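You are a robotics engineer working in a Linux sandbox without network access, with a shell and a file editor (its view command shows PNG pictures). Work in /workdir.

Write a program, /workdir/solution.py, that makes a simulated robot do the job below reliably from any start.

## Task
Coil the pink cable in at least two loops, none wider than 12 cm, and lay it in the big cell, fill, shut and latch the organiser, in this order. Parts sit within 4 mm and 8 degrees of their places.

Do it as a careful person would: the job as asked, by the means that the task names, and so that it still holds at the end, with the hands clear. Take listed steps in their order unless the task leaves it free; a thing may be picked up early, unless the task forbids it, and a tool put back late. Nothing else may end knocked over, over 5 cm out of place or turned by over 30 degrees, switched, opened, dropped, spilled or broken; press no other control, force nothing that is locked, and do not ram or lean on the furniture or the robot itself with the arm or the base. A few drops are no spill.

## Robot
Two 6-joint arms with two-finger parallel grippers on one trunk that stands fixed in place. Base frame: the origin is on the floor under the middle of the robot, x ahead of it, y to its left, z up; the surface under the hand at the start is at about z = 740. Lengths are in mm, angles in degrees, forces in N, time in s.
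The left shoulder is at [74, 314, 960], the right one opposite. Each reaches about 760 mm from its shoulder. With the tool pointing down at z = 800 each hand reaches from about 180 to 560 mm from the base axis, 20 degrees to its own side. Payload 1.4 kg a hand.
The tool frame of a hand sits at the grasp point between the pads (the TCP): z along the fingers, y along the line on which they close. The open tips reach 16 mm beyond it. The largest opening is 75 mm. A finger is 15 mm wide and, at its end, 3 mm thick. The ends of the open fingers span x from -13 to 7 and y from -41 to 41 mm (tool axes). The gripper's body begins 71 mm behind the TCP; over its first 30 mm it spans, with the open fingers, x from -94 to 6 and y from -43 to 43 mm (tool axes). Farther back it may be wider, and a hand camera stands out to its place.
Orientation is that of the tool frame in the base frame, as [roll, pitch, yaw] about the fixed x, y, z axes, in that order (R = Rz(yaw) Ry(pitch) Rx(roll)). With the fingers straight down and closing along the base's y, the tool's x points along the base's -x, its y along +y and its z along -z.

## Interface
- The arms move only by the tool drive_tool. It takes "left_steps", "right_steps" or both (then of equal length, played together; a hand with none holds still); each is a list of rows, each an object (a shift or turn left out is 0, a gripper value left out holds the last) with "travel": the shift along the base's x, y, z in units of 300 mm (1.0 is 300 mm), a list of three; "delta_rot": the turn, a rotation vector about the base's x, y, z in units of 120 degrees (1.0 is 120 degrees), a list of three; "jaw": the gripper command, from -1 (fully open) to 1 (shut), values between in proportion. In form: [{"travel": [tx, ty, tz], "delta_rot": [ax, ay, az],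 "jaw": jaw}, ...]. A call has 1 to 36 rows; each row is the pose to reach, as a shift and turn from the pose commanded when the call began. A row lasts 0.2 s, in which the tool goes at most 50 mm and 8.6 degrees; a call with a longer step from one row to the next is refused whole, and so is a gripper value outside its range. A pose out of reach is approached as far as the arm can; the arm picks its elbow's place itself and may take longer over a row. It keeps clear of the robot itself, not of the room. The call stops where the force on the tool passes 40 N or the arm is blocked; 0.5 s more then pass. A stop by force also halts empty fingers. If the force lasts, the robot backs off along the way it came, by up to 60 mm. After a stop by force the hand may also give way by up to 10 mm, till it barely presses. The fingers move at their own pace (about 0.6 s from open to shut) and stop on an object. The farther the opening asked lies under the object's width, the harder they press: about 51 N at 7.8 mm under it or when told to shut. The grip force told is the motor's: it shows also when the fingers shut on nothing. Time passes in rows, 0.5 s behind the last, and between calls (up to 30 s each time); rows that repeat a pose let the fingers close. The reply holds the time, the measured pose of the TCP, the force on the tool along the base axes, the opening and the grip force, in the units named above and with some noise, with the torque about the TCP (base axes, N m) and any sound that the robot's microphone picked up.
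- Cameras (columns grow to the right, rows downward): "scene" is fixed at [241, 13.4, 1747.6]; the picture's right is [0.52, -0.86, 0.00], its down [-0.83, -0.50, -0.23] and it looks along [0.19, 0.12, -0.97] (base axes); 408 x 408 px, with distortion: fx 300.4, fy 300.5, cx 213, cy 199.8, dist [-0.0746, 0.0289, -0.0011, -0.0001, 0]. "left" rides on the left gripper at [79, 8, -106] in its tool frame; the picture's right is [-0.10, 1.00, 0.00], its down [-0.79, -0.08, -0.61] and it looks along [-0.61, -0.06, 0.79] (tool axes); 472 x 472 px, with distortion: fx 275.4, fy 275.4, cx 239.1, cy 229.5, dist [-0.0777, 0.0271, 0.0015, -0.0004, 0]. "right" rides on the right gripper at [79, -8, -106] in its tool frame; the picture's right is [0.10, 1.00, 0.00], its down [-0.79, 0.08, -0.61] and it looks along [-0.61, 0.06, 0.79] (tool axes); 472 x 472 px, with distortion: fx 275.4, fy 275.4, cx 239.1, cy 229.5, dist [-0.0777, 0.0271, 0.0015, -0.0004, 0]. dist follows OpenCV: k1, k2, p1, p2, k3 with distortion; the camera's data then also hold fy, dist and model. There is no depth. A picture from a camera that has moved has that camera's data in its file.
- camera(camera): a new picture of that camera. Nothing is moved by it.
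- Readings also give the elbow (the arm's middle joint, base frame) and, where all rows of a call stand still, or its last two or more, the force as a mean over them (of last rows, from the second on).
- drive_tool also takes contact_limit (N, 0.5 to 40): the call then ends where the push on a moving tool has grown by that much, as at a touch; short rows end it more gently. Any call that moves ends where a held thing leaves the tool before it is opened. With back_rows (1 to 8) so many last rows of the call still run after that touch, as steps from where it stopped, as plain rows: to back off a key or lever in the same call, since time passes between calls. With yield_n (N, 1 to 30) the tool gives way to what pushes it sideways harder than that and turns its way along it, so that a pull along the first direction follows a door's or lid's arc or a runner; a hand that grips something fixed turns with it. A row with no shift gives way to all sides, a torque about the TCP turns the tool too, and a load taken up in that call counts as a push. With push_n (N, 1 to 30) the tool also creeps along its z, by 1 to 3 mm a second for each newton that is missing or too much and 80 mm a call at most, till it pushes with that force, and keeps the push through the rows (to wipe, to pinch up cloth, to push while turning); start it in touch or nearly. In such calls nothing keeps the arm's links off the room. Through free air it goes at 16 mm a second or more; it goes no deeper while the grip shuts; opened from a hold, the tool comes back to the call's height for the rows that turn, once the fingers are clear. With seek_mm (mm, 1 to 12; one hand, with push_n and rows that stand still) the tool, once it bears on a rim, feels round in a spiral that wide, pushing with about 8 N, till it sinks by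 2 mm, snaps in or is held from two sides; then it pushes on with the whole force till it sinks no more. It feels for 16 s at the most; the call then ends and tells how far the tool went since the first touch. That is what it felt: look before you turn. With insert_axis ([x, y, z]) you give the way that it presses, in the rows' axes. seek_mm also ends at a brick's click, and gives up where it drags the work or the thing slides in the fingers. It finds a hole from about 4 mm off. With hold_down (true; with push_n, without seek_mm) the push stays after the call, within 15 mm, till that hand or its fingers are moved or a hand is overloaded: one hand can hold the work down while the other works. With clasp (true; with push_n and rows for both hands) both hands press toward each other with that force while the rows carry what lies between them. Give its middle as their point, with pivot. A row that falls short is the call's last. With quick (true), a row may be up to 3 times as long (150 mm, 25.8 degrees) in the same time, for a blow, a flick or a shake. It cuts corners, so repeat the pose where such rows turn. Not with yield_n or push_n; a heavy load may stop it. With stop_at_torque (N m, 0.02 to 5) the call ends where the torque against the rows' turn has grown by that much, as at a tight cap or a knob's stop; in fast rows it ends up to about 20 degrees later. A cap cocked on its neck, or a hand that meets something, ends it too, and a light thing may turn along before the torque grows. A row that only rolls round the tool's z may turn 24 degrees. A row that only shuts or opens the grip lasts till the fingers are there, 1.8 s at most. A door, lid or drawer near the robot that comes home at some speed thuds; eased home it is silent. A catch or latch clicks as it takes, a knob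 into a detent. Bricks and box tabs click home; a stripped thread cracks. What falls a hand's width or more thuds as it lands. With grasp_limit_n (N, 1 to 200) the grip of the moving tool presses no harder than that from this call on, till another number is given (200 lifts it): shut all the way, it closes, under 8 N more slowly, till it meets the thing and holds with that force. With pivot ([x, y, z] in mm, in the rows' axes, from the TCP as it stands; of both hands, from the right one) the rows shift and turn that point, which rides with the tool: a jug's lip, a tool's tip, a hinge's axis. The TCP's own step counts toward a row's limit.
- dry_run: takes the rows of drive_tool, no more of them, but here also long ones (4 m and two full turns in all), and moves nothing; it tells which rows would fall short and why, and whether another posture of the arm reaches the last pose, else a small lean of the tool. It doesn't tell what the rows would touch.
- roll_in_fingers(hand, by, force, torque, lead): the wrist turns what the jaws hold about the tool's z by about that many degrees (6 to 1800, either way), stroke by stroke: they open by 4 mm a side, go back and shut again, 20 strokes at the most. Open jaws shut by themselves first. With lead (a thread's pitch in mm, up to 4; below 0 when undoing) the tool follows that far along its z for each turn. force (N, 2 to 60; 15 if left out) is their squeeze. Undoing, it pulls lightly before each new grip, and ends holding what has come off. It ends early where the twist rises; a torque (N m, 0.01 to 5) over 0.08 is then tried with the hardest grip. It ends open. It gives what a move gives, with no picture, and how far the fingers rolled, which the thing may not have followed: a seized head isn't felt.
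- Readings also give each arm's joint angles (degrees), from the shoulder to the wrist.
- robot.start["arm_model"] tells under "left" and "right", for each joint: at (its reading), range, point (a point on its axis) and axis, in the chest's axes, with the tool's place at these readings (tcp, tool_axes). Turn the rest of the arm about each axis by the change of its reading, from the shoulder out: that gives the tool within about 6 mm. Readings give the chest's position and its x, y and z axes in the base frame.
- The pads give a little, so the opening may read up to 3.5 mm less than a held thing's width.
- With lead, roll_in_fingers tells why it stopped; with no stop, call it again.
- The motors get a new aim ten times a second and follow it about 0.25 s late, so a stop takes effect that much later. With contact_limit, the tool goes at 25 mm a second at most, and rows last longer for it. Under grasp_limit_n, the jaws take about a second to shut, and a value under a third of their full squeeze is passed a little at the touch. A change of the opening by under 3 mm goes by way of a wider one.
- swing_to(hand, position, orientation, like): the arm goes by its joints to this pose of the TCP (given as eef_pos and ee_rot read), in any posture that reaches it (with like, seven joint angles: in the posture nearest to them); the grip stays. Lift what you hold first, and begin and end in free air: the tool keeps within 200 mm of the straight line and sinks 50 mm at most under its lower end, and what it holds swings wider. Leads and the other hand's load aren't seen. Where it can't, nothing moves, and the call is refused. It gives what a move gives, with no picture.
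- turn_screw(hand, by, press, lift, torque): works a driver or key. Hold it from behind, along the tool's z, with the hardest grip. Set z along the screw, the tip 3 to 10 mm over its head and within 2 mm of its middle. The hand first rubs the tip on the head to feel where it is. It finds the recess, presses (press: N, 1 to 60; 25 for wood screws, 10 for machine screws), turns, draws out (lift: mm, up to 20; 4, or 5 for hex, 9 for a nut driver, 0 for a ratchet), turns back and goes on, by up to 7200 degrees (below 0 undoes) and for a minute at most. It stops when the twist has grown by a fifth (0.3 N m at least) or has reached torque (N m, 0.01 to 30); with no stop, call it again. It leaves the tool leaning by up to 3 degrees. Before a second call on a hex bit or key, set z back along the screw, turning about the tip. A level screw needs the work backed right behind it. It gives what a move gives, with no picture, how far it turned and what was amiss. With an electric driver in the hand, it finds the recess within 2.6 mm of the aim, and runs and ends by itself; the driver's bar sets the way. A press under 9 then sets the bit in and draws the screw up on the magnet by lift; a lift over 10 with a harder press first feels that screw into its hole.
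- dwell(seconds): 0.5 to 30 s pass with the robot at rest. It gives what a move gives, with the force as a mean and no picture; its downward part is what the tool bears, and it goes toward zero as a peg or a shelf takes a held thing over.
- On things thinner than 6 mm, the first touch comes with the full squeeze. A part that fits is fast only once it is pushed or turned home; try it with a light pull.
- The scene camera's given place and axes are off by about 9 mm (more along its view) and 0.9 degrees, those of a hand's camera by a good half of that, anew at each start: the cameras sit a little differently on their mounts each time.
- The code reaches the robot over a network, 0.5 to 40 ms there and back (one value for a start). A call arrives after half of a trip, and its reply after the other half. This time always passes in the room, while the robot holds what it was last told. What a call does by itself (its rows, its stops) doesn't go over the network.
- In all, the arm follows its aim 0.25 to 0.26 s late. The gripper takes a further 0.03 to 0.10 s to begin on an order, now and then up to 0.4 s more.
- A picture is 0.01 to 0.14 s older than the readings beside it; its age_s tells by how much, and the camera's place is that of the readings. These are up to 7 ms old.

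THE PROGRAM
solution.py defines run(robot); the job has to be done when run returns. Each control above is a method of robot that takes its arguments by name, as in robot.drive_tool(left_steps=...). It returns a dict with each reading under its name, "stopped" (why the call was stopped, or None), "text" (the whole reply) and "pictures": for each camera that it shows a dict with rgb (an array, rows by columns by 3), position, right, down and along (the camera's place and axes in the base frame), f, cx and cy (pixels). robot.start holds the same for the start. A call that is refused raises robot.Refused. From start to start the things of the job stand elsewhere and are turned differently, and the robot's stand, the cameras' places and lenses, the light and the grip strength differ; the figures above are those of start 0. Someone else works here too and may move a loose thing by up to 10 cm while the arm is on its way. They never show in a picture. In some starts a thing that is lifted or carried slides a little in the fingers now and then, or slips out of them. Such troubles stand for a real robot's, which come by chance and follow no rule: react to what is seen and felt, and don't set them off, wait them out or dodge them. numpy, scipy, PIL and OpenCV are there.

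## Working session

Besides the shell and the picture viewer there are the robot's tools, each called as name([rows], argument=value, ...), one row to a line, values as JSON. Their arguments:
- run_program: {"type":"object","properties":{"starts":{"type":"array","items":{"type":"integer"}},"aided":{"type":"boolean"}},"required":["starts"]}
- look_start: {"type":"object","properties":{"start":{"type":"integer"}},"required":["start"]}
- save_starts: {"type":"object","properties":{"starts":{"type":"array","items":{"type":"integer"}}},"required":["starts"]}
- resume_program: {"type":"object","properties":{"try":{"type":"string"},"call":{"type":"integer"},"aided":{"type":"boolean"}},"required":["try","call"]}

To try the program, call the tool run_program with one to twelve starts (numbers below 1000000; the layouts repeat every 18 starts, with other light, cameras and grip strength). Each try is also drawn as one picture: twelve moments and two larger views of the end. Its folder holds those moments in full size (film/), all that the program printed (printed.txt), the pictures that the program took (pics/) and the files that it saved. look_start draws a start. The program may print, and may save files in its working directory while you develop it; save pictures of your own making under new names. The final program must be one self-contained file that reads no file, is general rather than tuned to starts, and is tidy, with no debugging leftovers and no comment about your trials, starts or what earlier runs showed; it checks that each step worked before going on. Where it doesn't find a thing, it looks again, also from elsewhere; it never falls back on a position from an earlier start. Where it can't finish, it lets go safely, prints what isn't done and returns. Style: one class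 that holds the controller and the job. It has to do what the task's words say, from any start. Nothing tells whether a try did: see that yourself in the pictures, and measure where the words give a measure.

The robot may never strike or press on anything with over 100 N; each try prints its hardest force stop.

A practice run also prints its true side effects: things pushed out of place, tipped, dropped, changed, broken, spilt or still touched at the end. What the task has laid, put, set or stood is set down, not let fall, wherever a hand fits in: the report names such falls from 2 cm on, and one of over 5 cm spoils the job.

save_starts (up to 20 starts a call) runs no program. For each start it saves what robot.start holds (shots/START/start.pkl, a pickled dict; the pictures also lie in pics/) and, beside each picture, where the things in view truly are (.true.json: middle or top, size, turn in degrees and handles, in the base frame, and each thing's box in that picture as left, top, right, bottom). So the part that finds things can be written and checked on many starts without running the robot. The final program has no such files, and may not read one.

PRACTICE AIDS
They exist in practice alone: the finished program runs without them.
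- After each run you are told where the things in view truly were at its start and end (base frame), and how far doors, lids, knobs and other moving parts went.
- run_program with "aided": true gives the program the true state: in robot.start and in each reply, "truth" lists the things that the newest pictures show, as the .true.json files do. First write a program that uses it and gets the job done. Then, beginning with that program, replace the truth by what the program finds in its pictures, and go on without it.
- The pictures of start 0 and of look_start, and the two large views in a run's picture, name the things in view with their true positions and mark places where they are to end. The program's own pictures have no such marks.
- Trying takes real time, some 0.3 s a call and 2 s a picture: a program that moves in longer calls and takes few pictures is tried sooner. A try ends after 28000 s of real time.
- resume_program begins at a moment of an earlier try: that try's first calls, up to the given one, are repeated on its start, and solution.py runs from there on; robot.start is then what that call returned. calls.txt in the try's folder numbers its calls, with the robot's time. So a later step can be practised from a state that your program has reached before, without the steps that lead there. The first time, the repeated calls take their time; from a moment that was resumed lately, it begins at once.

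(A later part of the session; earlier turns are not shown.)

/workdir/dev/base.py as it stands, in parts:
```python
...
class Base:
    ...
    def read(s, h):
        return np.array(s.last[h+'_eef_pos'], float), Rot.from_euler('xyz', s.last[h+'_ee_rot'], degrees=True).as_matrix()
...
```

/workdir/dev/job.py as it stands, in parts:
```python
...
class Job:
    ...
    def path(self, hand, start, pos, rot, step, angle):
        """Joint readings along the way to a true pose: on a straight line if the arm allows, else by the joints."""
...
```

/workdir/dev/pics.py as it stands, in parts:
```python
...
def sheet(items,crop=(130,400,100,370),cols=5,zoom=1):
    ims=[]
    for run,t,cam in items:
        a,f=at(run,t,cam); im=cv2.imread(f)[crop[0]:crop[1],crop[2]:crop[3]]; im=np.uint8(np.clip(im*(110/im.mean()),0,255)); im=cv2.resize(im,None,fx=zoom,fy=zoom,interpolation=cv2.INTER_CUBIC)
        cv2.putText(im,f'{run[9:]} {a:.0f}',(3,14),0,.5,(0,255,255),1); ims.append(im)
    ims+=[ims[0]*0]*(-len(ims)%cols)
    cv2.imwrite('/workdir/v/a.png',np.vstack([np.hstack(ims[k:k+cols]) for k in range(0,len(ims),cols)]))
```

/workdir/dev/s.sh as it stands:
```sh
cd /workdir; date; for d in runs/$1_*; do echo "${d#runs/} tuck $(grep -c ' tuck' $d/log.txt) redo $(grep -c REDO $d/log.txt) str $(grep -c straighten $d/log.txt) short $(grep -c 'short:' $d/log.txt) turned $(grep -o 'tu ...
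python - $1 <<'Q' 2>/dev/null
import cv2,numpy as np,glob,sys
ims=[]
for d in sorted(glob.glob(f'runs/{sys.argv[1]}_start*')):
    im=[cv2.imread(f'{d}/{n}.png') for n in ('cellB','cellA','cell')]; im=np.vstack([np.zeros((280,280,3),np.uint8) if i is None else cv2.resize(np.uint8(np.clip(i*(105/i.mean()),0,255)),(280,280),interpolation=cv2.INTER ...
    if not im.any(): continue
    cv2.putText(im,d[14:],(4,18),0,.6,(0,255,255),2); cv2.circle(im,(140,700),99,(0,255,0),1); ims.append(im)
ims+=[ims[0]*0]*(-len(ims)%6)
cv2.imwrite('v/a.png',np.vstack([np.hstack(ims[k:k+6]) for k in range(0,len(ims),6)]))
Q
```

run_program(starts=[73,74,76,78,79,80,81,82,84,85,86,88], aided=true)

```text
start 73: the program ran to its end; ended at 750 s after 614 calls; force stops 0; side effects: none; picture: runs/073_start73/film.png
truly, at the start (base frame, mm): pink cable middle [320.0, -256.0, 742.0]; big cell top [299.0, 6.0, 742.0], turned -104.0 degrees; guest cable organiser middle [305.0, 39.0, 753.0], turned -104.0 degrees; strapped white cable middle [353.0, 96.0, 752.0], turned -104.0 degrees; strapped white cable middle [335.0, 234.0, 750.0], turned -178.0 degrees; organiser lid middle [433.0, 7.0, 751.0], turned to 188.4 degrees (shut 0.0, open 200.0); wide pink plug middle [483.0, -261.0, 744.0], turned -102.0 degrees; small pink plug middle [470.0, -319.0, 743.0], turned -102.0 degrees; leaflet middle [631.0, -44.0, 873.0], turned -94.0 degrees
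truly, at the end (base frame, mm): pink cable middle [316.0, -8.0, 752.0]; big cell top [309.0, -2.0, 742.0], turned -104.0 degrees; guest cable organiser middle [316.0, 30.0, 753.0], turned -104.0 degrees; strapped white cable middle [365.0, 86.0, 752.0], turned -104.0 degrees; strapped white cable middle [302.0, 104.0, 752.0], turned -103.0 degrees; left organiser latch middle [268.0, 100.0, 764.0], turned to 0.0 degrees (shut 0.0, open 110.0); organiser lid middle [318.0, 30.0, 773.0], turned to -0.0 degrees (shut 0.0, open 200.0)
truly, parts that move: organiser lid turns from 0 (shut) to 200 (open) degrees: 188.4 at the start, -0 to 188.4 on the way, -0 at the end; left organiser latch turns from 0 (shut) to 110 (open) degrees: 88 at the start, -0 to 88.5 on the way, 0 at the end; right organiser latch turns from 0 (shut) to 110 (open) degrees: 88 at the start, -0 to 89 on the way, 0 at the end

start 74: the program ran to its end; ended at 658 s after 516 calls; force stops 0; side effects: none; picture: runs/073_start74/film.png
truly, at the start (base frame, mm): pink cable middle [352.0, -336.0, 742.0]; big cell top [382.0, 11.0, 742.0], turned -81.0 degrees; guest cable organiser middle [375.0, 43.0, 753.0], turned -81.0 degrees; strapped white cable middle [397.0, 115.0, 752.0], turned -81.0 degrees; strapped white cable middle [335.0, 274.0, 750.0], turned -89.0 degrees; organiser lid middle [505.0, 65.0, 751.0], turned to 188.4 degrees (shut 0.0, open 200.0); wide pink plug middle [490.0, -249.0, 744.0], turned -68.0 degrees; small pink plug middle [512.0, -305.0, 743.0], turned -68.0 degrees; leaflet middle [709.0, -5.0, 873.0], turned -105.0 degrees
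truly, at the end (base frame, mm): pink cable middle [405.0, 5.0, 748.0]; big cell top [406.0, 5.0, 742.0], turned -82.0 degrees; guest cable organiser middle [399.0, 38.0, 753.0], turned -82.0 degrees; strapped white cable middle [420.0, 107.0, 752.0], turned -82.0 degrees; strapped white cable middle [359.0, 101.0, 752.0], turned -80.0 degrees; left organiser latch middle [328.0, 84.0, 764.0], turned to 0.0 degrees (shut 0.0, open 110.0); wide pink plug middle [373.0, -62.0, 750.0], turned -172.0 degrees
truly, parts that move: organiser lid turns from 0 (shut) to 200 (open) degrees: 188.4 at the start, -0 to 188.4 on the way, -0 at the end; left organiser latch turns from 0 (shut) to 110 (open) degrees: 88 at the start, -0 to 88.7 on the way, 0 at the end; right organiser latch turns from 0 (shut) to 110 (open) degrees: 88 at the start, -0 to 110 on the way, 0 at the end

start 76: the program ran to its end; ended at 540 s after 409 calls; force stops 0; side effects: none; picture: runs/073_start76/film.png
truly, at the start (base frame, mm): pink cable middle [302.0, -409.0, 742.0]; big cell top [332.0, -38.0, 742.0], turned -90.0 degrees; guest cable organiser middle [330.0, -5.0, 753.0], turned -90.0 degrees; strapped white cable middle [363.0, 62.0, 752.0], turned -90.0 degrees; strapped white cable middle [431.0, 209.0, 750.0], turned 94.0 degrees; wide pink plug middle [448.0, -336.0, 744.0], turned -74.0 degrees; organiser lid middle [462.0, -4.0, 751.0], turned to 188.4 degrees (shut 0.0, open 200.0); small pink plug middle [464.0, -394.0, 743.0], turned -74.0 degrees; leaflet middle [710.0, -20.0, 873.0], turned -85.0 degrees
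truly, at the end (base frame, mm): pink cable middle [367.0, -76.0, 749.0]; big cell top [356.0, -71.0, 742.0], turned -91.0 degrees; guest cable organiser middle [355.0, -37.0, 753.0], turned -91.0 degrees; strapped white cable middle [389.0, 29.0, 752.0], turned -91.0 degrees; strapped white cable middle [325.0, 32.0, 752.0], turned -89.0 degrees; wide pink plug middle [351.0, -112.0, 747.0], turned 116.0 degrees; right organiser latch middle [290.0, -92.0, 764.0], turned to 0.0 degrees (shut 0.0, open 110.0)
truly, parts that move: organiser lid turns from 0 (shut) to 200 (open) degrees: 188.4 at the start, -0 to 188.5 on the way, -0 at the end; left organiser latch turns from 0 (shut) to 110 (open) degrees: 88 at the start, -0 to 88.5 on the way, 0 at the end; right organiser latch turns from 0 (shut) to 110 (open) degrees: 88 at the start, -0 to 88.6 on the way, 0 at the end

start 78: the program ran to its end; ended at 449 s after 379 calls; force stops 0; side effects: none; picture: runs/073_start78/film.png
truly, at the start (base frame, mm): pink cable middle [392.0, -352.0, 742.0]; big cell top [322.0, -91.0, 742.0], turned -100.0 degrees; guest cable organiser middle [327.0, -58.0, 753.0], turned -100.0 degrees; strapped white cable middle [371.0, 2.0, 752.0], turned -100.0 degrees; strapped white cable middle [527.0, 115.0, 750.0], turned 58.0 degrees; organiser lid middle [457.0, -82.0, 751.0], turned to 188.4 degrees (shut 0.0, open 200.0); small pink plug middle [513.0, -410.0, 743.0], turned -122.0 degrees
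truly, at the end (base frame, mm): pink cable middle [332.0, -115.0, 754.0]; big cell top [322.0, -91.0, 742.0], turned -100.0 degrees; guest cable organiser middle [327.0, -58.0, 753.0], turned -100.0 degrees; strapped white cable middle [372.0, 2.0, 752.0], turned -100.0 degrees; strapped white cable middle [527.0, 115.0, 750.0], turned 58.0 degrees; wide pink plug middle [317.0, -204.0, 752.0], turned 163.0 degrees; right organiser latch middle [519.0, -150.0, 743.0], turned to 88.5 degrees (shut 0.0, open 110.0); organiser lid middle [457.0, -82.0, 751.0], turned to 188.4 degrees (shut 0.0, open 200.0)
truly, parts that move: organiser lid turns from 0 (shut) to 200 (open) degrees: 188.4 at the start, 188.4 to 188.4 on the way, 188.4 at the end; left organiser latch turns from 0 (shut) to 110 (open) degrees: 88 at the start, 88 to 88.5 on the way, 88.5 at the end; right organiser latch turns from 0 (shut) to 110 (open) degrees: 88 at the start, 88 to 88.5 on the way, 88.5 at the end
Stopped: the pink cable could not be laid in a loop. Not done: coil the pink cable in the big cell; put the white cable in its cell; shut the lid; close the left latch; close the right latch.

start 79: the program ran to its end; ended at 671 s after 512 calls; force stops 0; side effects: none; picture: runs/073_start79/film.png
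truly, at the start (base frame, mm): pink cable middle [304.0, -326.0, 742.0]; big cell top [289.0, 10.0, 742.0], turned -118.0 degrees; guest cable organiser middle [303.0, 40.0, 753.0], turned -118.0 degrees; strapped white cable middle [364.0, 83.0, 752.0], turned -118.0 degrees; strapped white cable middle [271.0, 245.0, 750.0], turned -178.0 degrees; organiser lid middle [420.0, -22.0, 751.0], turned to 188.4 degrees (shut 0.0, open 200.0); wide pink plug middle [431.0, -223.0, 744.0], turned -62.0 degrees; small pink plug middle [459.0, -276.0, 743.0], turned -62.0 degrees; leaflet middle [670.0, 129.0, 873.0], turned -79.0 degrees
truly, at the end (base frame, mm): pink cable middle [292.0, -13.0, 750.0]; big cell top [295.0, -4.0, 742.0], turned -122.0 degrees; guest cable organiser middle [311.0, 26.0, 753.0], turned -122.0 degrees; strapped white cable middle [374.0, 67.0, 752.0], turned -121.0 degrees; strapped white cable middle [320.0, 100.0, 752.0], turned -121.0 degrees; left organiser latch middle [286.0, 107.0, 764.0], turned to 0.0 degrees (shut 0.0, open 110.0); wide pink plug middle [290.0, -56.0, 749.0], turned 106.0 degrees; small pink plug middle [341.0, -32.0, 749.0], turned -50.0 degrees
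truly, parts that move: organiser lid turns from 0 (shut) to 200 (open) degrees: 188.4 at the start, -0 to 191.1 on the way, -0 at the end; right organiser latch turns from 0 (shut) to 110 (open) degrees: 88 at the start, -0 to 88.9 on the way, 0 at the end; left organiser latch turns from 0 (shut) to 110 (open) degrees: 88 at the start, -0 to 88.6 on the way, 0 at the end

start 80: the program ran to its end; ended at 679 s after 522 calls; force stops 0; side effects: none; picture: runs/073_start80/film.png
truly, at the start (base frame, mm): pink cable middle [297.0, -239.0, 742.0]; big cell top [295.0, -10.0, 742.0], turned -89.0 degrees; guest cable organiser middle [293.0, 23.0, 753.0], turned -89.0 degrees; strapped white cable middle [325.0, 91.0, 752.0], turned -89.0 degrees; strapped white cable middle [456.0, 313.0, 750.0], turned -127.0 degrees; wide pink plug middle [427.0, -209.0, 744.0], turned -94.0 degrees; organiser lid middle [425.0, 25.0, 751.0], turned to 188.4 degrees (shut 0.0, open 200.0); small pink plug middle [423.0, -269.0, 743.0], turned -94.0 degrees; leaflet middle [688.0, 47.0, 873.0], turned -91.0 degrees
truly, at the end (base frame, mm): pink cable middle [326.0, -24.0, 752.0]; big cell top [333.0, -31.0, 742.0], turned -94.0 degrees; guest cable organiser middle [334.0, 2.0, 753.0], turned -94.0 degrees; strapped white cable middle [374.0, 64.0, 752.0], turned -94.0 degrees; strapped white cable middle [307.0, 72.0, 752.0], turned -92.0 degrees; wide pink plug middle [287.0, -82.0, 746.0], turned -74.0 degrees; left organiser latch middle [274.0, 63.0, 764.0], turned to 0.0 degrees (shut 0.0, open 110.0); right organiser latch middle [266.0, -49.0, 764.0], turned to 0.0 degrees (shut 0.0, open 110.0)
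truly, parts that move: organiser lid turns from 0 (shut) to 200 (open) degrees: 188.4 at the start, -0 to 189.3 on the way, -0 at the end; left organiser latch turns from 0 (shut) to 110 (open) degrees: 88 at the start, -0 to 88.6 on the way, 0 at the end; right organiser latch turns from 0 (shut) to 110 (open) degrees: 88 at the start, -0 to 88.6 on the way, 0 at the end

start 81: the program ran to its end; ended at 664 s after 544 calls; force stops 0; side effects: none; picture: runs/073_start81/film.png
truly, at the start (base frame, mm): pink cable middle [311.0, -261.0, 742.0]; big cell top [240.0, 100.0, 742.0], turned -124.0 degrees; guest cable organiser middle [258.0, 129.0, 753.0], turned -124.0 degrees; strapped white cable middle [323.0, 165.0, 752.0], turned -124.0 degrees; strapped white cable middle [355.0, 325.0, 750.0], turned 33.0 degrees; organiser lid middle [367.0, 55.0, 751.0], turned to 188.4 degrees (shut 0.0, open 200.0); right organiser latch middle [396.0, -33.0, 743.0], turned to 88.0 degrees (shut 0.0, open 110.0); wide pink plug middle [451.0, -177.0, 744.0], turned -70.0 degrees; small pink plug middle [472.0, -234.0, 743.0], turned -70.0 degrees; leaflet middle [689.0, 100.0, 873.0], turned -90.0 degrees
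truly, at the end (base frame, mm): pink cable middle [296.0, 54.0, 753.0]; big cell top [286.0, 113.0, 742.0], turned -133.0 degrees; guest cable organiser middle [308.0, 139.0, 753.0], turned -133.0 degrees; strapped white cable middle [376.0, 163.0, 752.0], turned -132.0 degrees; strapped white cable middle [355.0, 325.0, 750.0], turned 33.0 degrees; small pink plug middle [314.0, 164.0, 748.0], turned 20.0 degrees; organiser lid middle [405.0, 50.0, 751.0], turned to 188.4 degrees (shut 0.0, open 200.0); wide pink plug middle [302.0, -40.0, 750.0], turned -23.0 degrees
truly, parts that move: organiser lid turns from 0 (shut) to 200 (open) degrees: 188.4 at the start, 187.5 to 190.5 on the way, 188.4 at the end; right organiser latch turns from 0 (shut) to 110 (open) degrees: 88 at the start, 88 to 91.8 on the way, 91.2 at the end; left organiser latch turns from 0 (shut) to 110 (open) degrees: 88 at the start, 88 to 88.7 on the way, 88.7 at the end
Stopped: the pink cable could not be laid in a loop. Not done: coil the pink cable in the big cell; put the white cable in its cell; shut the lid; close the left latch; close the right latch.

start 82: the program ran to its end; ended at 541 s after 445 calls; force stops 0; side effects: none; picture: runs/073_start82/film.png
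truly, at the start (base frame, mm): pink cable middle [365.0, -256.0, 742.0]; big cell top [355.0, 145.0, 742.0], turned -67.0 degrees; guest cable organiser middle [340.0, 175.0, 753.0], turned -67.0 degrees; strapped white cable middle [345.0, 250.0, 752.0], turned -67.0 degrees; strapped white cable middle [280.0, 367.0, 750.0], turned 134.0 degrees; organiser lid middle [462.0, 226.0, 751.0], turned to 188.4 degrees (shut 0.0, open 200.0); wide pink plug middle [511.0, -184.0, 744.0], turned -74.0 degrees; small pink plug middle [527.0, -242.0, 743.0], turned -75.0 degrees
truly, at the end (base frame, mm): pink cable middle [374.0, 88.0, 752.0]; big cell top [352.0, 145.0, 742.0], turned -72.0 degrees; guest cable organiser middle [340.0, 176.0, 753.0], turned -72.0 degrees; strapped white cable middle [351.0, 250.0, 752.0], turned -72.0 degrees; strapped white cable middle [280.0, 367.0, 750.0], turned 134.0 degrees; small pink plug middle [394.0, 184.0, 747.0], turned -6.0 degrees; organiser lid middle [466.0, 217.0, 751.0], turned to 188.4 degrees (shut 0.0, open 200.0); wide pink plug middle [315.0, 50.0, 749.0], turned 118.0 degrees
truly, parts that move: organiser lid turns from 0 (shut) to 200 (open) degrees: 188.4 at the start, 187.1 to 189.1 on the way, 188.4 at the end; left organiser latch turns from 0 (shut) to 110 (open) degrees: 88 at the start, 88 to 88.4 on the way, 88.4 at the end; right organiser latch turns from 0 (shut) to 110 (open) degrees: 88 at the start, 88 to 88.7 on the way, 88.7 at the end
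Stopped: the pink cable could not be laid in a loop. Not done: coil the pink cable in the big cell; put the white cable in its cell; shut the lid; close the left latch; close the right latch.

start 84: the program ran to its end; ended at 885 s after 673 calls; force stops 0; side effects: guest hank1 is still touched; picture: runs/073_start84/film.png
truly, at the start (base frame, mm): pink cable middle [331.0, -89.0, 742.0]; big cell top [292.0, 122.0, 742.0], turned -55.0 degrees; guest cable organiser middle [272.0, 149.0, 753.0], turned -55.0 degrees; strapped white cable middle [261.0, 222.0, 752.0], turned -55.0 degrees; strapped white cable middle [278.0, 376.0, 750.0], turned -138.0 degrees; organiser lid middle [380.0, 224.0, 751.0], turned to 188.4 degrees (shut 0.0, open 200.0); left organiser latch middle [408.0, 312.0, 743.0], turned to 88.0 degrees (shut 0.0, open 110.0); small pink plug middle [487.0, -80.0, 743.0], turned -112.0 degrees; wide pink plug middle [509.0, -24.0, 744.0], turned -112.0 degrees; leaflet middle [663.0, 98.0, 873.0], turned -87.0 degrees
truly, at the end (base frame, mm): pink cable middle [259.0, 55.0, 748.0]; big cell top [259.0, 56.0, 742.0], turned -45.0 degrees; guest cable organiser middle [234.0, 78.0, 753.0], turned -45.0 degrees; strapped white cable middle [207.0, 150.0, 752.0], turned -42.0 degrees; strapped white cable middle [352.0, 218.0, 788.0], turned -3.0 degrees; organiser lid middle [328.0, 172.0, 751.0], turned to 188.4 degrees (shut 0.0, open 200.0); left organiser latch middle [340.0, 263.0, 743.0], turned to 88.7 degrees (shut 0.0, open 110.0); right organiser latch middle [419.0, 184.0, 743.0], turned to 88.7 degrees (shut 0.0, open 110.0); small pink plug middle [289.0, 96.0, 746.0], turned 1.0 degrees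; wide pink plug middle [296.0, 16.0, 749.0], turned 151.0 degrees; leaflet middle [663.0, 98.0, 873.0], turned -87.0 degrees
truly, parts that move: organiser lid turns from 0 (shut) to 200 (open) degrees: 188.4 at the start, 185.8 to 188.4 on the way, 188.4 at the end; left organiser latch turns from 0 (shut) to 110 (open) degrees: 88 at the start, 88 to 88.7 on the way, 88.7 at the end; right organiser latch turns from 0 (shut) to 110 (open) degrees: 88 at the start, 88 to 88.7 on the way, 88.7 at the end
EXC

start 85: the program ran to its end; ended at 574 s after 422 calls; force stops 0; side effects: none; picture: runs/073_start85/film.png
truly, at the start (base frame, mm): pink cable middle [277.0, -136.0, 742.0]; big cell top [363.0, 90.0, 742.0], turned -100.0 degrees; guest cable organiser middle [366.0, 123.0, 753.0], turned -100.0 degrees; strapped white cable middle [410.0, 183.0, 752.0], turned -100.0 degrees; strapped white cable middle [439.0, 411.0, 750.0], turned 117.0 degrees; small pink plug middle [364.0, -117.0, 743.0], turned -127.0 degrees; wide pink plug middle [401.0, -70.0, 744.0], turned -127.0 degrees; organiser lid middle [497.0, 101.0, 751.0], turned to 188.4 degrees (shut 0.0, open 200.0)
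truly, at the end (base frame, mm): pink cable middle [398.0, 38.0, 748.0]; big cell top [399.0, 51.0, 742.0], turned -103.0 degrees; guest cable organiser middle [405.0, 84.0, 753.0], turned -103.0 degrees; strapped white cable middle [451.0, 141.0, 752.0], turned -103.0 degrees; strapped white cable middle [390.0, 157.0, 752.0], turned -102.0 degrees; left organiser latch middle [355.0, 153.0, 764.0], turned to 0.0 degrees (shut 0.0, open 110.0); organiser lid middle [407.0, 84.0, 773.0], turned to -0.0 degrees (shut 0.0, open 200.0); right organiser latch middle [330.0, 44.0, 764.0], turned to 0.0 degrees (shut 0.0, open 110.0)
truly, parts that move: organiser lid turns from 0 (shut) to 200 (open) degrees: 188.4 at the start, -0 to 188.5 on the way, -0 at the end; right organiser latch turns from 0 (shut) to 110 (open) degrees: 88 at the start, 0 to 88.6 on the way, 0 at the end; left organiser latch turns from 0 (shut) to 110 (open) degrees: 88 at the start, -0 to 88.6 on the way, 0 at the end

start 86: the program ran to its end; ended at 639 s after 464 calls; force stops 0; side effects: none; picture: runs/073_start86/film.png
truly, at the start (base frame, mm): pink cable middle [286.0, -313.0, 742.0]; big cell top [257.0, -89.0, 742.0], turned -94.0 degrees; guest cable organiser middle [257.0, -56.0, 753.0], turned -94.0 degrees; strapped white cable middle [295.0, 8.0, 752.0], turned -94.0 degrees; strapped white cable middle [378.0, 288.0, 750.0], turned 118.0 degrees; organiser lid middle [389.0, -65.0, 751.0], turned to 188.4 degrees (shut 0.0, open 200.0); wide pink plug middle [380.0, -243.0, 744.0], turned -87.0 degrees; small pink plug middle [384.0, -303.0, 743.0], turned -87.0 degrees; leaflet middle [657.0, -172.0, 873.0], turned -100.0 degrees
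truly, at the end (base frame, mm): pink cable middle [312.0, -106.0, 749.0]; big cell top [308.0, -111.0, 742.0], turned -92.0 degrees; guest cable organiser middle [307.0, -77.0, 753.0], turned -92.0 degrees; strapped white cable middle [341.0, -12.0, 752.0], turned -91.0 degrees; strapped white cable middle [277.0, -10.0, 752.0], turned -91.0 degrees; wide pink plug middle [320.0, -166.0, 751.0], turned -1.0 degrees; right organiser latch middle [242.0, -131.0, 764.0], turned to 0.0 degrees (shut 0.0, open 110.0); organiser lid middle [309.0, -77.0, 773.0], turned to -0.0 degrees (shut 0.0, open 200.0); small pink plug middle [360.0, -60.0, 745.0], turned -36.0 degrees
truly, parts that move: organiser lid turns from 0 (shut) to 200 (open) degrees: 188.4 at the start, -0 to 190.4 on the way, -0 at the end; left organiser latch turns from 0 (shut) to 110 (open) degrees: 88 at the start, -0 to 88.6 on the way, 0 at the end; right organiser latch turns from 0 (shut) to 110 (open) degrees: 88 at the start, -0 to 88.5 on the way, 0 at the end

start 88: the program ran to its end; ended at 552 s after 419 calls; force stops 0; side effects: none; picture: runs/073_start88/film.png
truly, at the start (base frame, mm): pink cable middle [296.0, -277.0, 742.0]; big cell top [277.0, -73.0, 742.0], turned -86.0 degrees; guest cable organiser middle [273.0, -39.0, 753.0], turned -86.0 degrees; strapped white cable middle [302.0, 29.0, 752.0], turned -86.0 degrees; strapped white cable middle [394.0, 203.0, 750.0], turned 96.0 degrees; small pink plug middle [443.0, -235.0, 743.0], turned -107.0 degrees; organiser lid middle [405.0, -31.0, 751.0], turned to 188.4 degrees (shut 0.0, open 200.0); wide pink plug middle [461.0, -178.0, 744.0], turned -107.0 degrees; leaflet middle [674.0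, -143.0, 873.0], turned -79.0 degrees
truly, at the end (base frame, mm): pink cable middle [325.0, -125.0, 749.0]; big cell top [333.0, -115.0, 742.0], turned -88.0 degrees; guest cable organiser middle [330.0, -82.0, 753.0], turned -88.0 degrees; strapped white cable middle [360.0, -15.0, 752.0], turned -88.0 degrees; strapped white cable middle [297.0, -16.0, 752.0], turned -86.0 degrees; wide pink plug middle [300.0, -172.0, 752.0], turned 98.0 degrees; right organiser latch middle [268.0, -140.0, 764.0], turned to 0.0 degrees (shut 0.0, open 110.0); organiser lid middle [332.0, -82.0, 773.0], turned to -0.0 degrees (shut 0.0, open 200.0); small pink plug middle [383.0, -97.0, 746.0], turned -35.0 degrees
truly, parts that move: organiser lid turns from 0 (shut) to 200 (open) degrees: 188.4 at the start, -0 to 188.5 on the way, -0 at the end; left organiser latch turns from 0 (shut) to 110 (open) degrees: 88 at the start, 0 to 88.5 on the way, 0 at the end; right organiser latch turns from 0 (shut) to 110 (open) degrees: 88 at the start, -0 to 88.5 on the way, 0 at the end
```

```bash
cd /workdir; sh dev/s.sh 073
```

```text
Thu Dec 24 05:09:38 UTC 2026
073_start73 tuck 1 redo 0 str 1 short 3 turned 264 303  450.5 746.3 DONE
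073_start74 tuck 2 redo 1 str 3 short 0 turned 256 242 274  546.4 653.9 DONE
073_start76 tuck 0 redo 0 str 0 short 0 turned 267 246  415.8 535.5 DONE
073_start78 tuck 0 redo 0 str 5 short 0 turned 253 145   440.1 FAILED the pink cable could not be laid in a loop
073_start79 tuck 0 redo 0 str 1 short 0 turned 236 241  492.4 667.5 DONE
073_start80 tuck 1 redo 0 str 0 short 3 turned 264 295  503.2 675.2 DONE
073_start81 tuck 0 redo 0 str 8 short 5 turned 250 174   655.0 FAILED the pink cable could not be laid in a loop
073_start82 tuck 0 redo 0 str 5 short 10 turned 268   528.6 FAILED the pink cable could not be laid in a loop
073_start84 tuck 2 redo 0 str 0 short 145 turned 258 228  522.5 TimeoutError: time cap
073_start85 tuck 1 redo 0 str 1 short 0 turned 252 252  457.9 570.0 DONE
073_start86 tuck 0 redo 0 str 1 short 1 turned 264 218 252  521.9 635.0 DONE
073_start88 tuck 0 redo 0 str 0 short 1 turned 257 256  440.2 547.7 DONE
```

View /workdir/v/a.png

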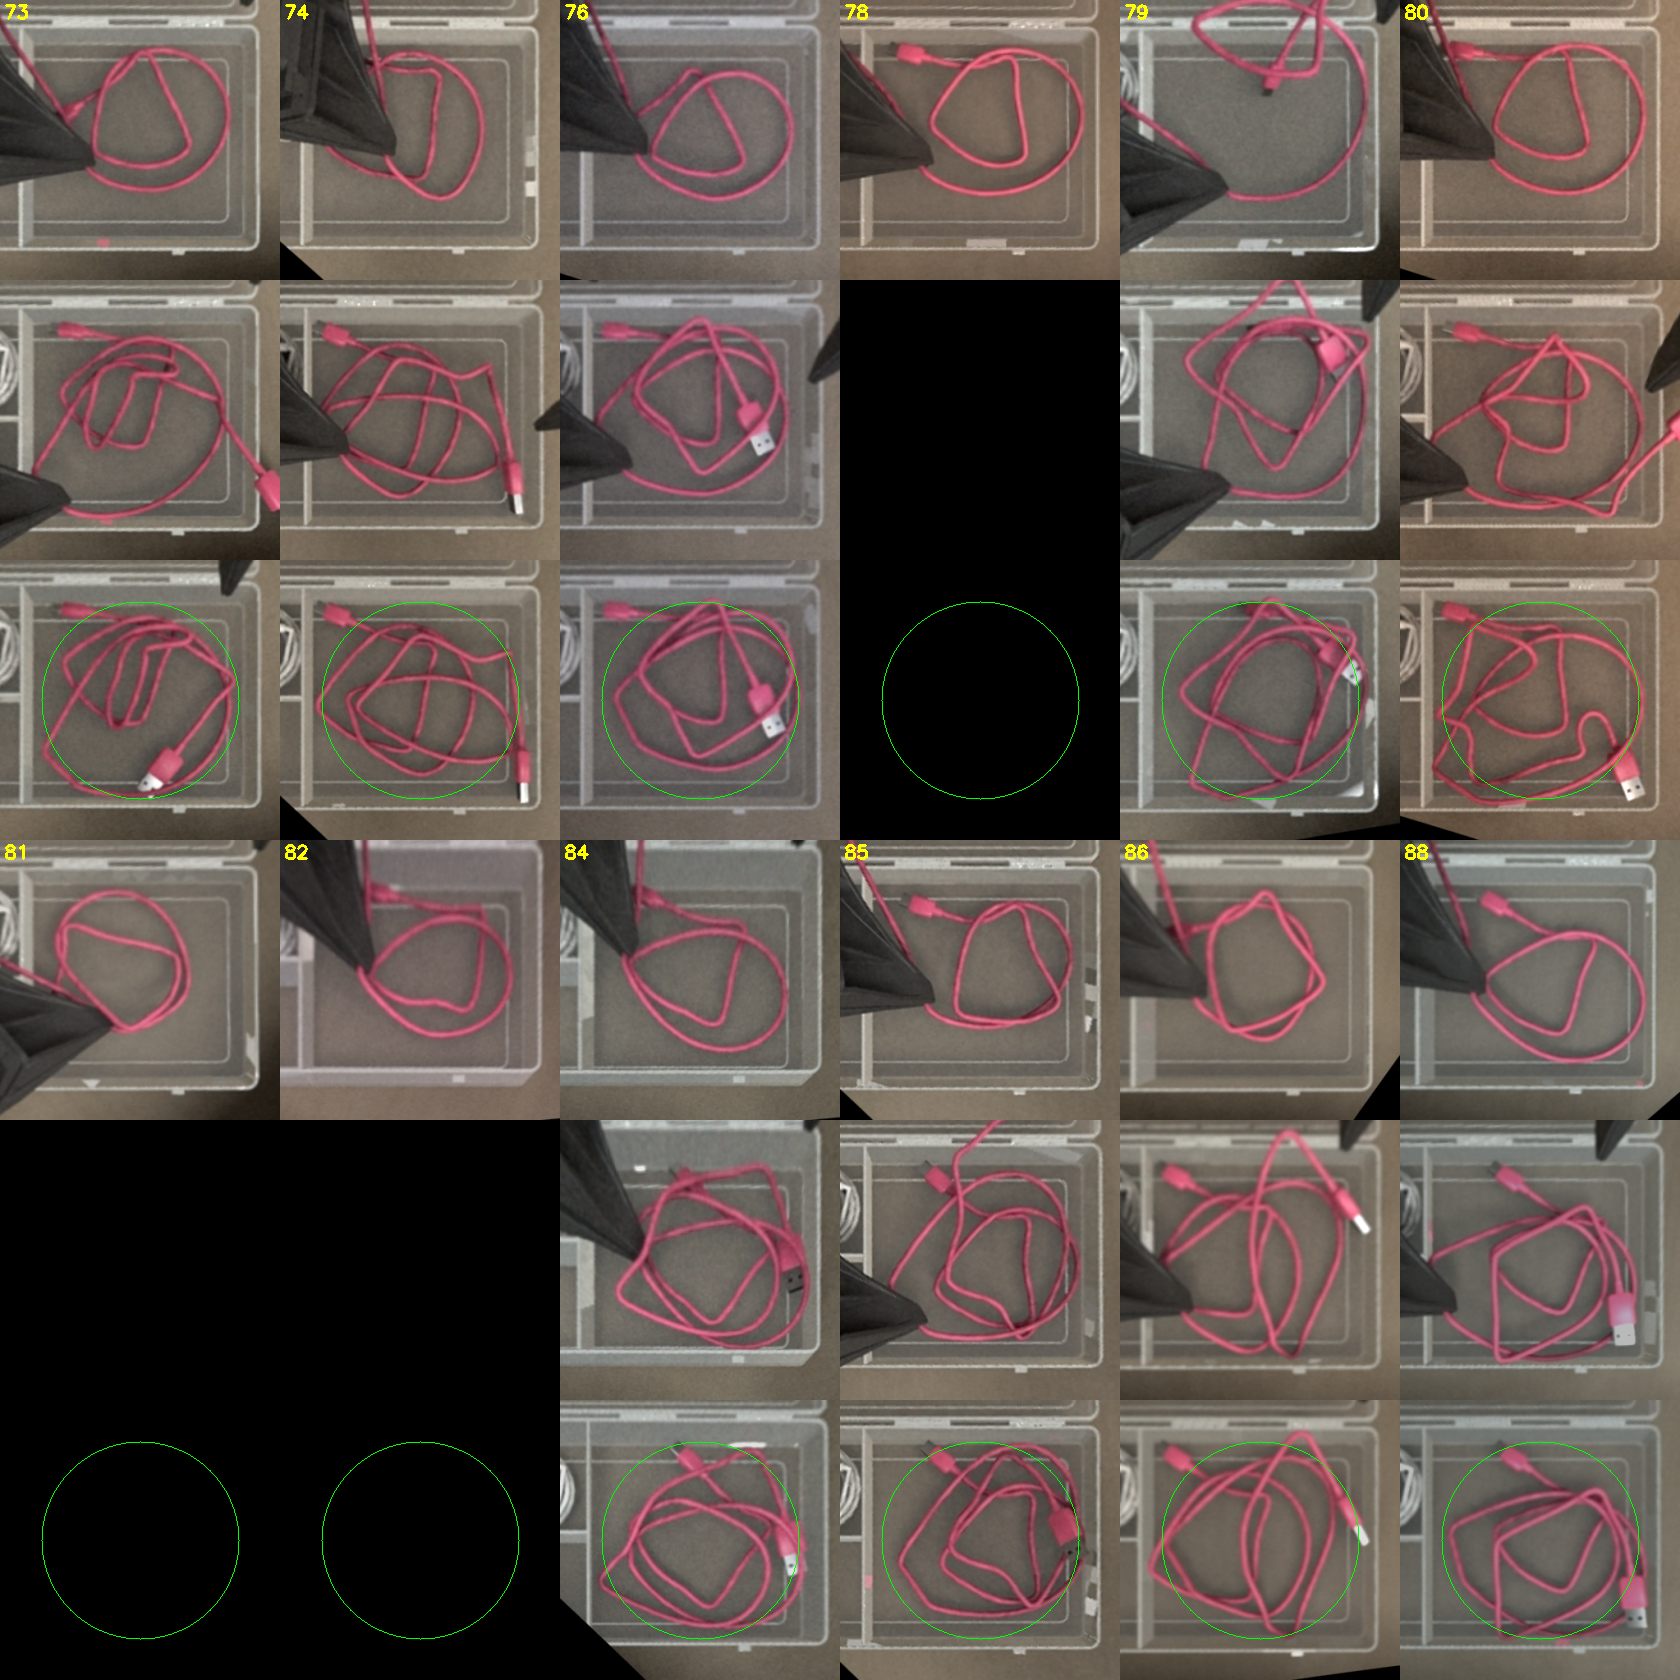

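```bash
cd /workdir; for s in 78 81 82; do echo == $s; awk '/laid/{f=1} f' runs/073_start$s/log.txt | grep -v -e 'sweep \[\]' -e relocate | cut -c1-130 | head -48; done; python - <<'E'
import cv2,numpy as np
ims=[cv2.imread(f'/workdir/runs/073_start{s}/tiles.png') for s in (78,81,82)]
cv2.imwrite('/workdir/v/a.png',np.vstack(ims))
E
```

```text
== 78
295.2 laid -10.3 26
298.9 own -1 [ 185. -178.] 17.9 0.9 8.5
300.1 own -1 [ 182. -177.] 17.9 0.6 8.5
308.9 tail 40 [ 157. -132.] -78 yaw 102 0 30 1.6 bend -58
312.3 taut 396 416
322.1 own -1 [  16. -270.] 16.9 0.4 8.1
323.3 own -1 [  14. -269.] 16.1 0.2 7.8
331.8 tail 100 [ 109. -242.] -105 yaw 75 0 30 1.2 bend 28
336.0 taut 393 391
345.1 own -1 [ -21. -152.] 16.9 0.6 8.1
346.3 own -1 [ -22. -153.] 16.9 0.2 8.1
354.3 tail 164 [  88. -174.] -101 yaw 79 0 30 1.6 bend -2
358.3 taut 386 388
363.5 turn round 217 184 153 0 -14 -58
372.4 hook 0.43 (18, array([-40,  18]))
372.4 no tail grip 136.0 [ -35.7 -118. ] 6 0.975
373.7 own -1 [-32. -84.] 16.1 1.8 4.6
374.9 own -1 [-34. -86.] 17.0 0.2 8.0
382.5 tail 136 [  -9. -163.] -113 yaw 67 0 30 1.2 bend 48
382.5 stroke -1 turned 145 can 292
383.9 turn round 250 170 175 18 67 -80
394.8 hook 0.57 (-3, array([25, 30]))
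394.8 no tail grip 136.0 [  38.4 -127.6] 6 1.0
396.0 own -1 [-13. -79.] 17.4 2.4 4.9
397.4 own -1 [-16. -78.] 16.2 0.2 4.4
397.4 no tail grip 136.0 [55.1  6.8] 6 1.0
398.6 own -1 [-15. -77.] 17.9 0.6 5.0
402.9 strand right [ 294.3 -168.7] 156 0.69 [ 292.5 -171.1  745.5]
402.9 grip [ 292.5 -171.1  745.5] 156 None
402.9 straighten None
405.7 own -1 [-15. -77.] 17.9 0.6 5.0
406.9 own -1 [-16. -79.] 16.2 0.2 4.4
406.9 no tail grip 136.0 [56.4  4.3] 6 1.0
408.1 own -1 [-15. -78.] 17.9 0.6 5.0
409.3 own -1 [-17. -79.] 16.9 0.2 4.7
409.3 no tail grip 136.0 [59.9  4.5] 6 1.0
410.5 own -1 [-15. -78.] 17.9 0.6 5.0
414.8 strand right [ 294. -169.] 155 0.68 [ 291.2 -171.8  745.5]
414.8 grip [ 291.2 -171.8  745.5] 155 None
414.8 straighten None
417.6 own -1 [-16. -77.] 17.9 0.6 5.0
418.8 own -1 [-17. -79.] 16.9 0.2 4.7
418.8 no tail grip 136.0 [59.   3.9] 6 1.0
420.0 own -1 [-16. -77.] 17.9 0.6 5.0
421.1 own -1 [-17. -79.] 16.9 0.2 4.7
421.1 no tail grip 136.0 [58.6  4.5] 6 1.0
422.4 own -1 [-16. -77.] 17.9 0.6 5.0
426.6 strand right [ 292.9 -168.6] 155 0.7 [ 291.3 -171.1  745.5]
== 81
323.8 laid None 186
329.9 own 1 [-13.  29.] 10.7 0.7 4.1
333.7 own -1 [ 180. -193.] 17.9 0.7 8.5
335.0 own -1 [ 179. -191.] 16.9 0.2 8.1
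344.6 tail 32 [ 163. -150.] -72 yaw 108 36 30 0.2 bend -59
349.6 taut 411 416
358.8 short: 162 ["row 1 (row 1: the arm would meet the robot's body; short by 40.0 mm and 8.0 degrees)"]
369.9 own -1 [ 119. -178.] 13.6 3.9 6.8
371.7 own -1 [134. -95.] 15.5 1.9 7.5
371.7 no tail grip 102 [249.8 -42.5] 30 1.0
374.5 own -1 [251.  44.] 19.4 3.9 9.1
376.1 own -1 [291. 173.] 11.6 3.9 6.0
376.1 no tail grip 102 [363.4 276.2] 30 0.7096774193548387
377.2 short: 27 ['row 2 (row 2: the arm would meet the other arm; short by 22.0 mm and 3.0 degrees)']
378.4 own -1 [491. 341.] 18.8 3.6 8.8
378.4 grip [774.5 447.1 744. ] -135 None
378.4 straighten None
379.6 short: 36 ['row 2 (row 2: the arm would meet the other arm; short by 23.0 mm and 4.0 degrees)']
383.8 own -1 [200. -61.] 23.4 5.5 10.7
385.5 no tail
394.6 own -1 [198. -61.] 23.4 2.8 10.7
396.3 no tail
405.4 own -1 [198. -60.] 23.3 2.7 10.7
410.1 strand right [481.9  46.2] -145 0.09 [478.9  54.7 743. ]
410.1 grip None -145 False
410.1 straighten None
423.5 own -1 [ 102. -180.] 13.0 4.1 6.5
425.4 own -1 [  88. -109.] 19.9 2.7 9.3
433.0 tail 100 [  85. -182.] 64 yaw 64 24 30 1.4 bend -71
449.6 taut None 406
453.9 holds left 13.4 95 1.2 53.0
457.1 own -1 [  15. -151.] 19.0 3.7 8.9
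458.8 own -1 [  15. -148.] 15.0 0.6 7.3
468.5 tail 100 [  37. -196.] -169 yaw 163 -12 30 1.2 bend 127
472.0 taut 376 406
482.2 own -1 [  29. -165.] 17.4 0.8 8.3
483.4 own -1 [  26. -163.] 17.4 0.4 8.3
491.5 tail 172 [  59. -156.] -115 yaw 65 46 25 1.4 bend 125
496.6 taut 370 371
502.0 turn round 193 159 141 0 -23 -46
504.0 short: 32 ["row 7 (row 7: the arm would meet the robot's body; short by 11.0 mm and 5.0 degrees)"]
507.0 short: 71 ["row 1 (row 1: the arm would meet the robot's body; short by 18.0 mm and 0.0 degrees)"]
511.9 hook 0.63 (-6, array([-5, -1]))
511.9 no tail grip 136.0 [ -13.9 -134.6] 6 1.0
513.2 own -1 [ -19. -127.] 14.2 1.6 7.0
514.4 own -1 [ -21. -127.] 14.2 1.0 7.0
514.4 no tail grip 136.0 [ 39.4 -12.8] 6 0.925
515.7 own -1 [ -18. -128.] 13.6 1.2 6.7
== 82
293.8 laid -23.8 267
297.7 own -1 [ 178. -191.] 19.4 1.3 9.1
298.9 own -1 [ 177. -189.] 18.7 0.9 8.8
308.3 tail 40 [ 166. -138.] -81 yaw 99 36 30 1.1 bend -50
313.9 taut 425 416
324.1 own -1 [  55. -289.] 13.0 1.4 6.5
325.4 own -1 [  53. -289.] 11.0 1.4 5.7
333.9 tail 100 [ 133. -247.] -116 yaw 64 0 30 1.7 bend 80
339.2 taut 421 420
348.5 own -1 [ -10. -218.] 13.1 1.8 6.6
349.8 own -1 [ -12. -219.] 13.1 1.4 6.6
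358.5 tail 164 [ 113. -196.] -65 yaw 115 0 30 1.7 bend 61
363.6 taut 416 416
368.9 turn round 247 212 149 0 -11 -54
378.9 hook 0.4 (-63, array([-16, -10]))
378.9 no tail grip 136.0 [   9.8 -173.9] 8 0.95
395.0 no tail
400.6 own -1 [48. 15.] 16.1 2.1 2.5
405.8 strand right [393.2 162.8] 95 0.38 [393.2 162.8 748. ]
405.8 grip [393.2 162.8 748. ] 95 None
405.8 straighten None
410.6 strand right [423.5  76.6] 81 0.68 [412.5  77.5 758. ]
412.9 line up 3 0.74
419.1 short: 48 []
422.4 short: 52 []
422.4 pull clear [412.5  77.5 758. ]
424.6 own -1 [48. 26.] 15.5 1.9 2.2
424.6 no tail
425.8 own -1 [51. 26.] 14.6 0.8 1.9
425.8 no tail
426.8 own -1 [51. 26.] 15.1 0.6 2.1
431.4 strand right [396.8 174.4] -37 0.46 [392.7 171.6 748. ]
431.4 grip [392.7 171.6 748. ] -37 None
431.4 straighten None
437.2 strand right [440.   81.3] -88 0.64 [423.3  78.5 758. ]
438.9 line up 0 0.75
444.7 short: 52 []
448.1 short: 48 []
448.1 pull clear [423.3  78.5 758. ]
450.4 own -1 [49. 29.] 16.2 1.5 2.5
450.4 no tail
451.6 own -1 [51. 30.] 17.1 0.3 2.9
451.6 no tail
452.6 own -1 [52. 30.] 16.9 0.2 2.8
457.0 strand right [397.2 177.8] 76 0.5 [387.2 184.5 748. ]
457.0 grip [387.2 184.5 748. ] 76 None
457.0 straighten None
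462.9 strand right [447.3  84.3] -89 0.66 [430.6  81.5 758. ]
```

View /workdir/v/a.png

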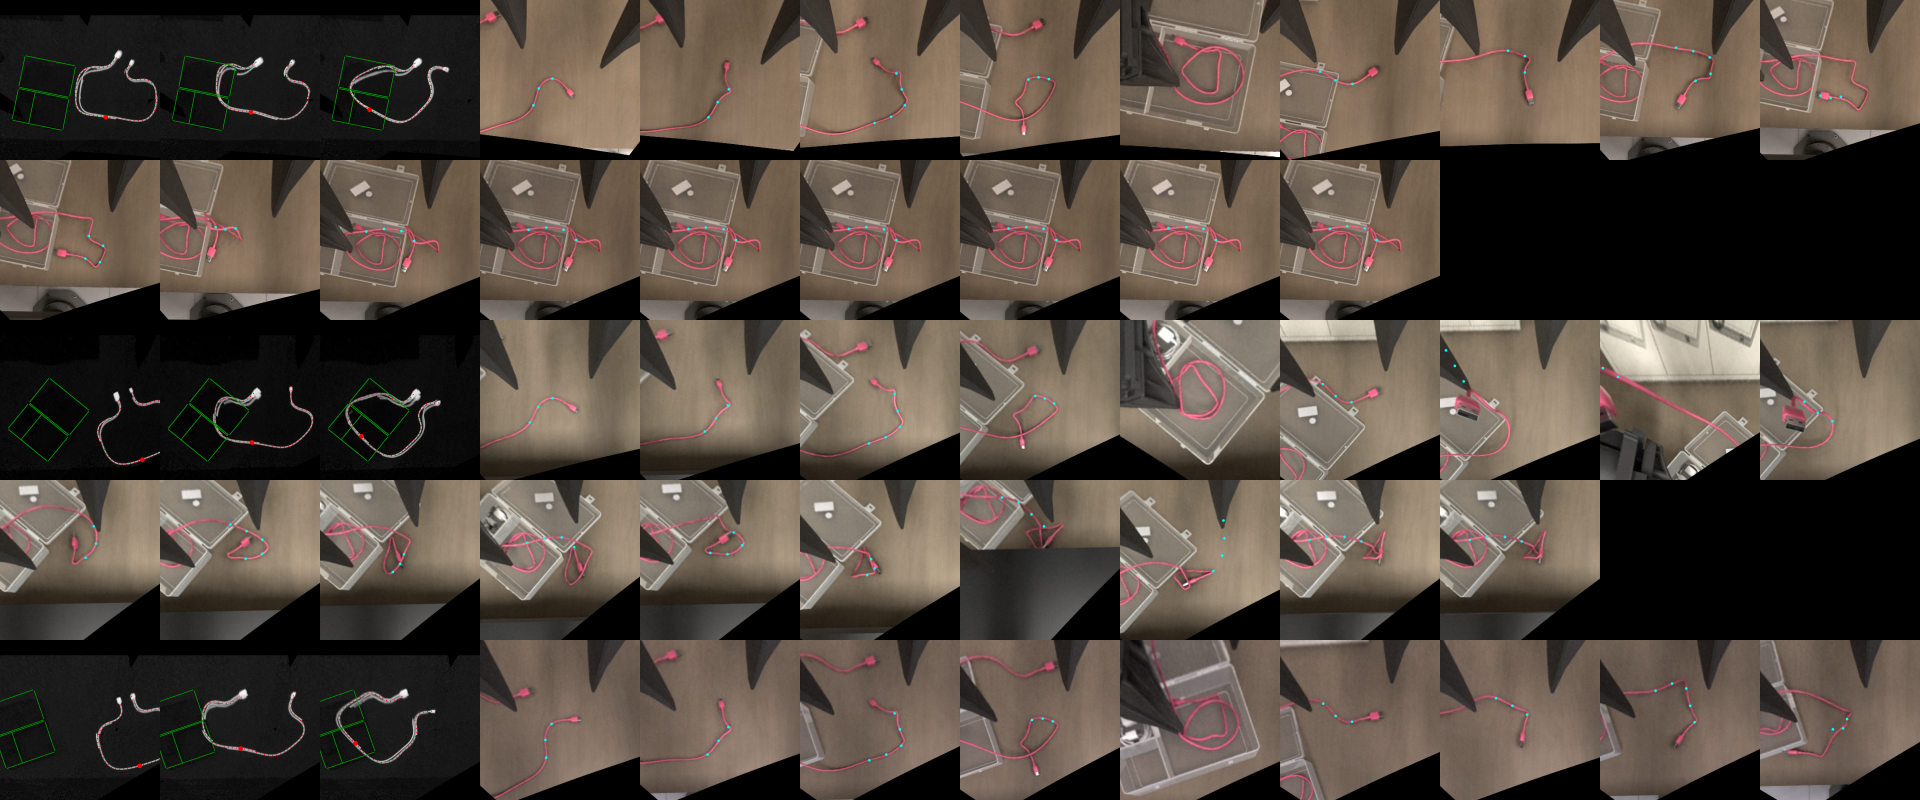

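```bash
cd /workdir; cat dev/pics.py; for d in runs/073_* runs/072_*; do echo "${d#runs/} $(awk '/laid/{f=1} f' $d/log.txt | grep -e 'turn round' -e ' hook' -e stroke -e 'no tail grip' | head -4 | sed 's/array//; s/turn round/TR/' | cut -c1-50 | tr '\n' '|')"; done; python - <<'E' 2>/dev/null
import sys,glob,re; sys.path.insert(0,'/workdir/dev')
from pics import sheet
L=[]
for d in sorted(glob.glob('/workdir/runs/073_*')+glob.glob('/workdir/runs/072_*')):
    ls=open(d+'/log.txt').read().split('\n'); k=[i for i,l in enumerate(ls) if ' laid ' in l][0]
    h=[l for l in ls[k:] if ' hook ' in l]
    if h: L.append((d.split('/')[-1],float(h[0].split()[0]),'right'))
print([l[0] for l in L])
sheet(L,(0,472,0,400),5,0.8)
E
```

```text
import glob,json,cv2,numpy as np,sys
def at(run,t,cam='left'):
    T=[float(l.split()[1]) for l in open(f'/workdir/runs/{run}/calls.txt') if l.split()[-1]=='camera']
    fs=[f for f in sorted(glob.glob(f'/workdir/runs/{run}/pics/*.png')) if not f.split('/')[-1].startswith('000')]
    return min([(abs(a-t),a,f) for a,f in zip(T,fs) if cam in f.split('/')[-1]])[1:]
def sheet(items,crop=(130,400,100,370),cols=5,zoom=1):
    ims=[]
    for run,t,cam in items:
        a,f=at(run,t,cam); im=cv2.imread(f)[crop[0]:crop[1],crop[2]:crop[3]]; im=np.uint8(np.clip(im*(110/im.mean()),0,255)); im=cv2.resize(im,None,fx=zoom,fy=zoom,interpolation=cv2.INTER_CUBIC)
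        cv2.putText(im,f'{run[9:]} {a:.0f}',(3,14),0,.5,(0,255,255),1); ims.append(im)
    ims+=[ims[0]*0]*(-len(ims)%cols)
    cv2.imwrite('/workdir/v/a.png',np.vstack([np.hstack(ims[k:k+cols]) for k in range(0,len(ims),cols)]))
073_start73 370.9 TR 236 201 155 0 -15 -60|380.1 hook 0.4 (18, ([32, -8]))|388.1 stroke -1 turned 303 can 459|
073_start74 360.9 TR 243 210 153 0 -11 -58|370.8 hook 0.32 (-42, ([-40, -32]))|380.3 stroke -1 turned 242 can 466|446.6 no tail grip 136.0 [-32.5  18.8] 6 0.975|
073_start76 354.7 TR 238 206 152 0 -11 -57|363.3 hook 0.29 (-60, ([ -1, -26]))|373.7 stroke -1 turned 246 can 467|
073_start78 363.5 TR 217 184 153 0 -14 -58|372.4 hook 0.43 (18, ([-40,  18]))|372.4 no tail grip 136.0 [ -35.7 -118. ] 6 0.975|382.5 stroke -1 turned 145 can 292|
073_start79 404.9 TR 237 201 155 0 -20 -60|418.9 hook 0.41 (-54, ([ 23, -29]))|428.8 stroke -1 turned 241 can 462|
073_start80 394.9 TR 214 181 152 0 -11 -57|404.0 hook 0.41 (18, ([28, -7]))|412.8 stroke -1 turned 295 can 463|
073_start81 371.7 no tail grip 102 [249.8 -42.5] 30 1.0|376.1 no tail grip 102 [363.4 276.2] 30 0.70967741|502.0 TR 193 159 141 0 -23 -46|511.9 hook 0.63 (-6, ([-5, -1]))|
073_start82 368.9 TR 247 212 149 0 -11 -54|378.9 hook 0.4 (-63, ([-16, -10]))|378.9 no tail grip 136.0 [   9.8 -173.9] 8 0.95|
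073_start84 396.3 TR 239 206 149 11 -11 -54|406.6 hook 0.46 (-51, ([-22, -19]))|416.7 stroke -1 turned 228 can 454|
073_start85 369.3 TR 243 209 153 0 -14 -58|379.1 hook 0.33 (-21, ([-40, -23]))|388.4 stroke -1 turned 252 can 459|
073_start86 423.1 TR 235 200 154 10 -11 -59|432.8 hook 0.45 (-63, ([-24, -20]))|439.5 stroke -1 turned 218 can 290|441.0 TR 242 209 153 6 -6 -58|
073_start88 381.6 TR 232 198 154 10 -11 -59|391.1 hook 0.48 (-33, ([-21,  -9]))|400.6 stroke -1 turned 256 can 469|
072_start72 383.0 TR 257 223 154 0 -11 -59|393.1 hook 0.5 (-57, ([-22, -15]))|403.1 stroke -1 turned 230 can 462|
072_start75 406.9 TR 218 184 153 0 -17 -58|416.2 hook 0.27 (-42, ([  3, -29]))|426.6 stroke -1 turned 230 can 457|
072_start77 391.7 TR 240 195 162 15 -11 -67|401.6 hook 0.52 (-18, ([-12,  -3]))|411.0 stroke -1 turned 270 can 464|
072_start83 
['072_start72', '072_start75', '072_start77', '073_start73', '073_start74', '073_start76', '073_start78', '073_start79', '073_start80', '073_start81', '073_start82', '073_start84', '073_start85', '073_start86', '073_start88']
```

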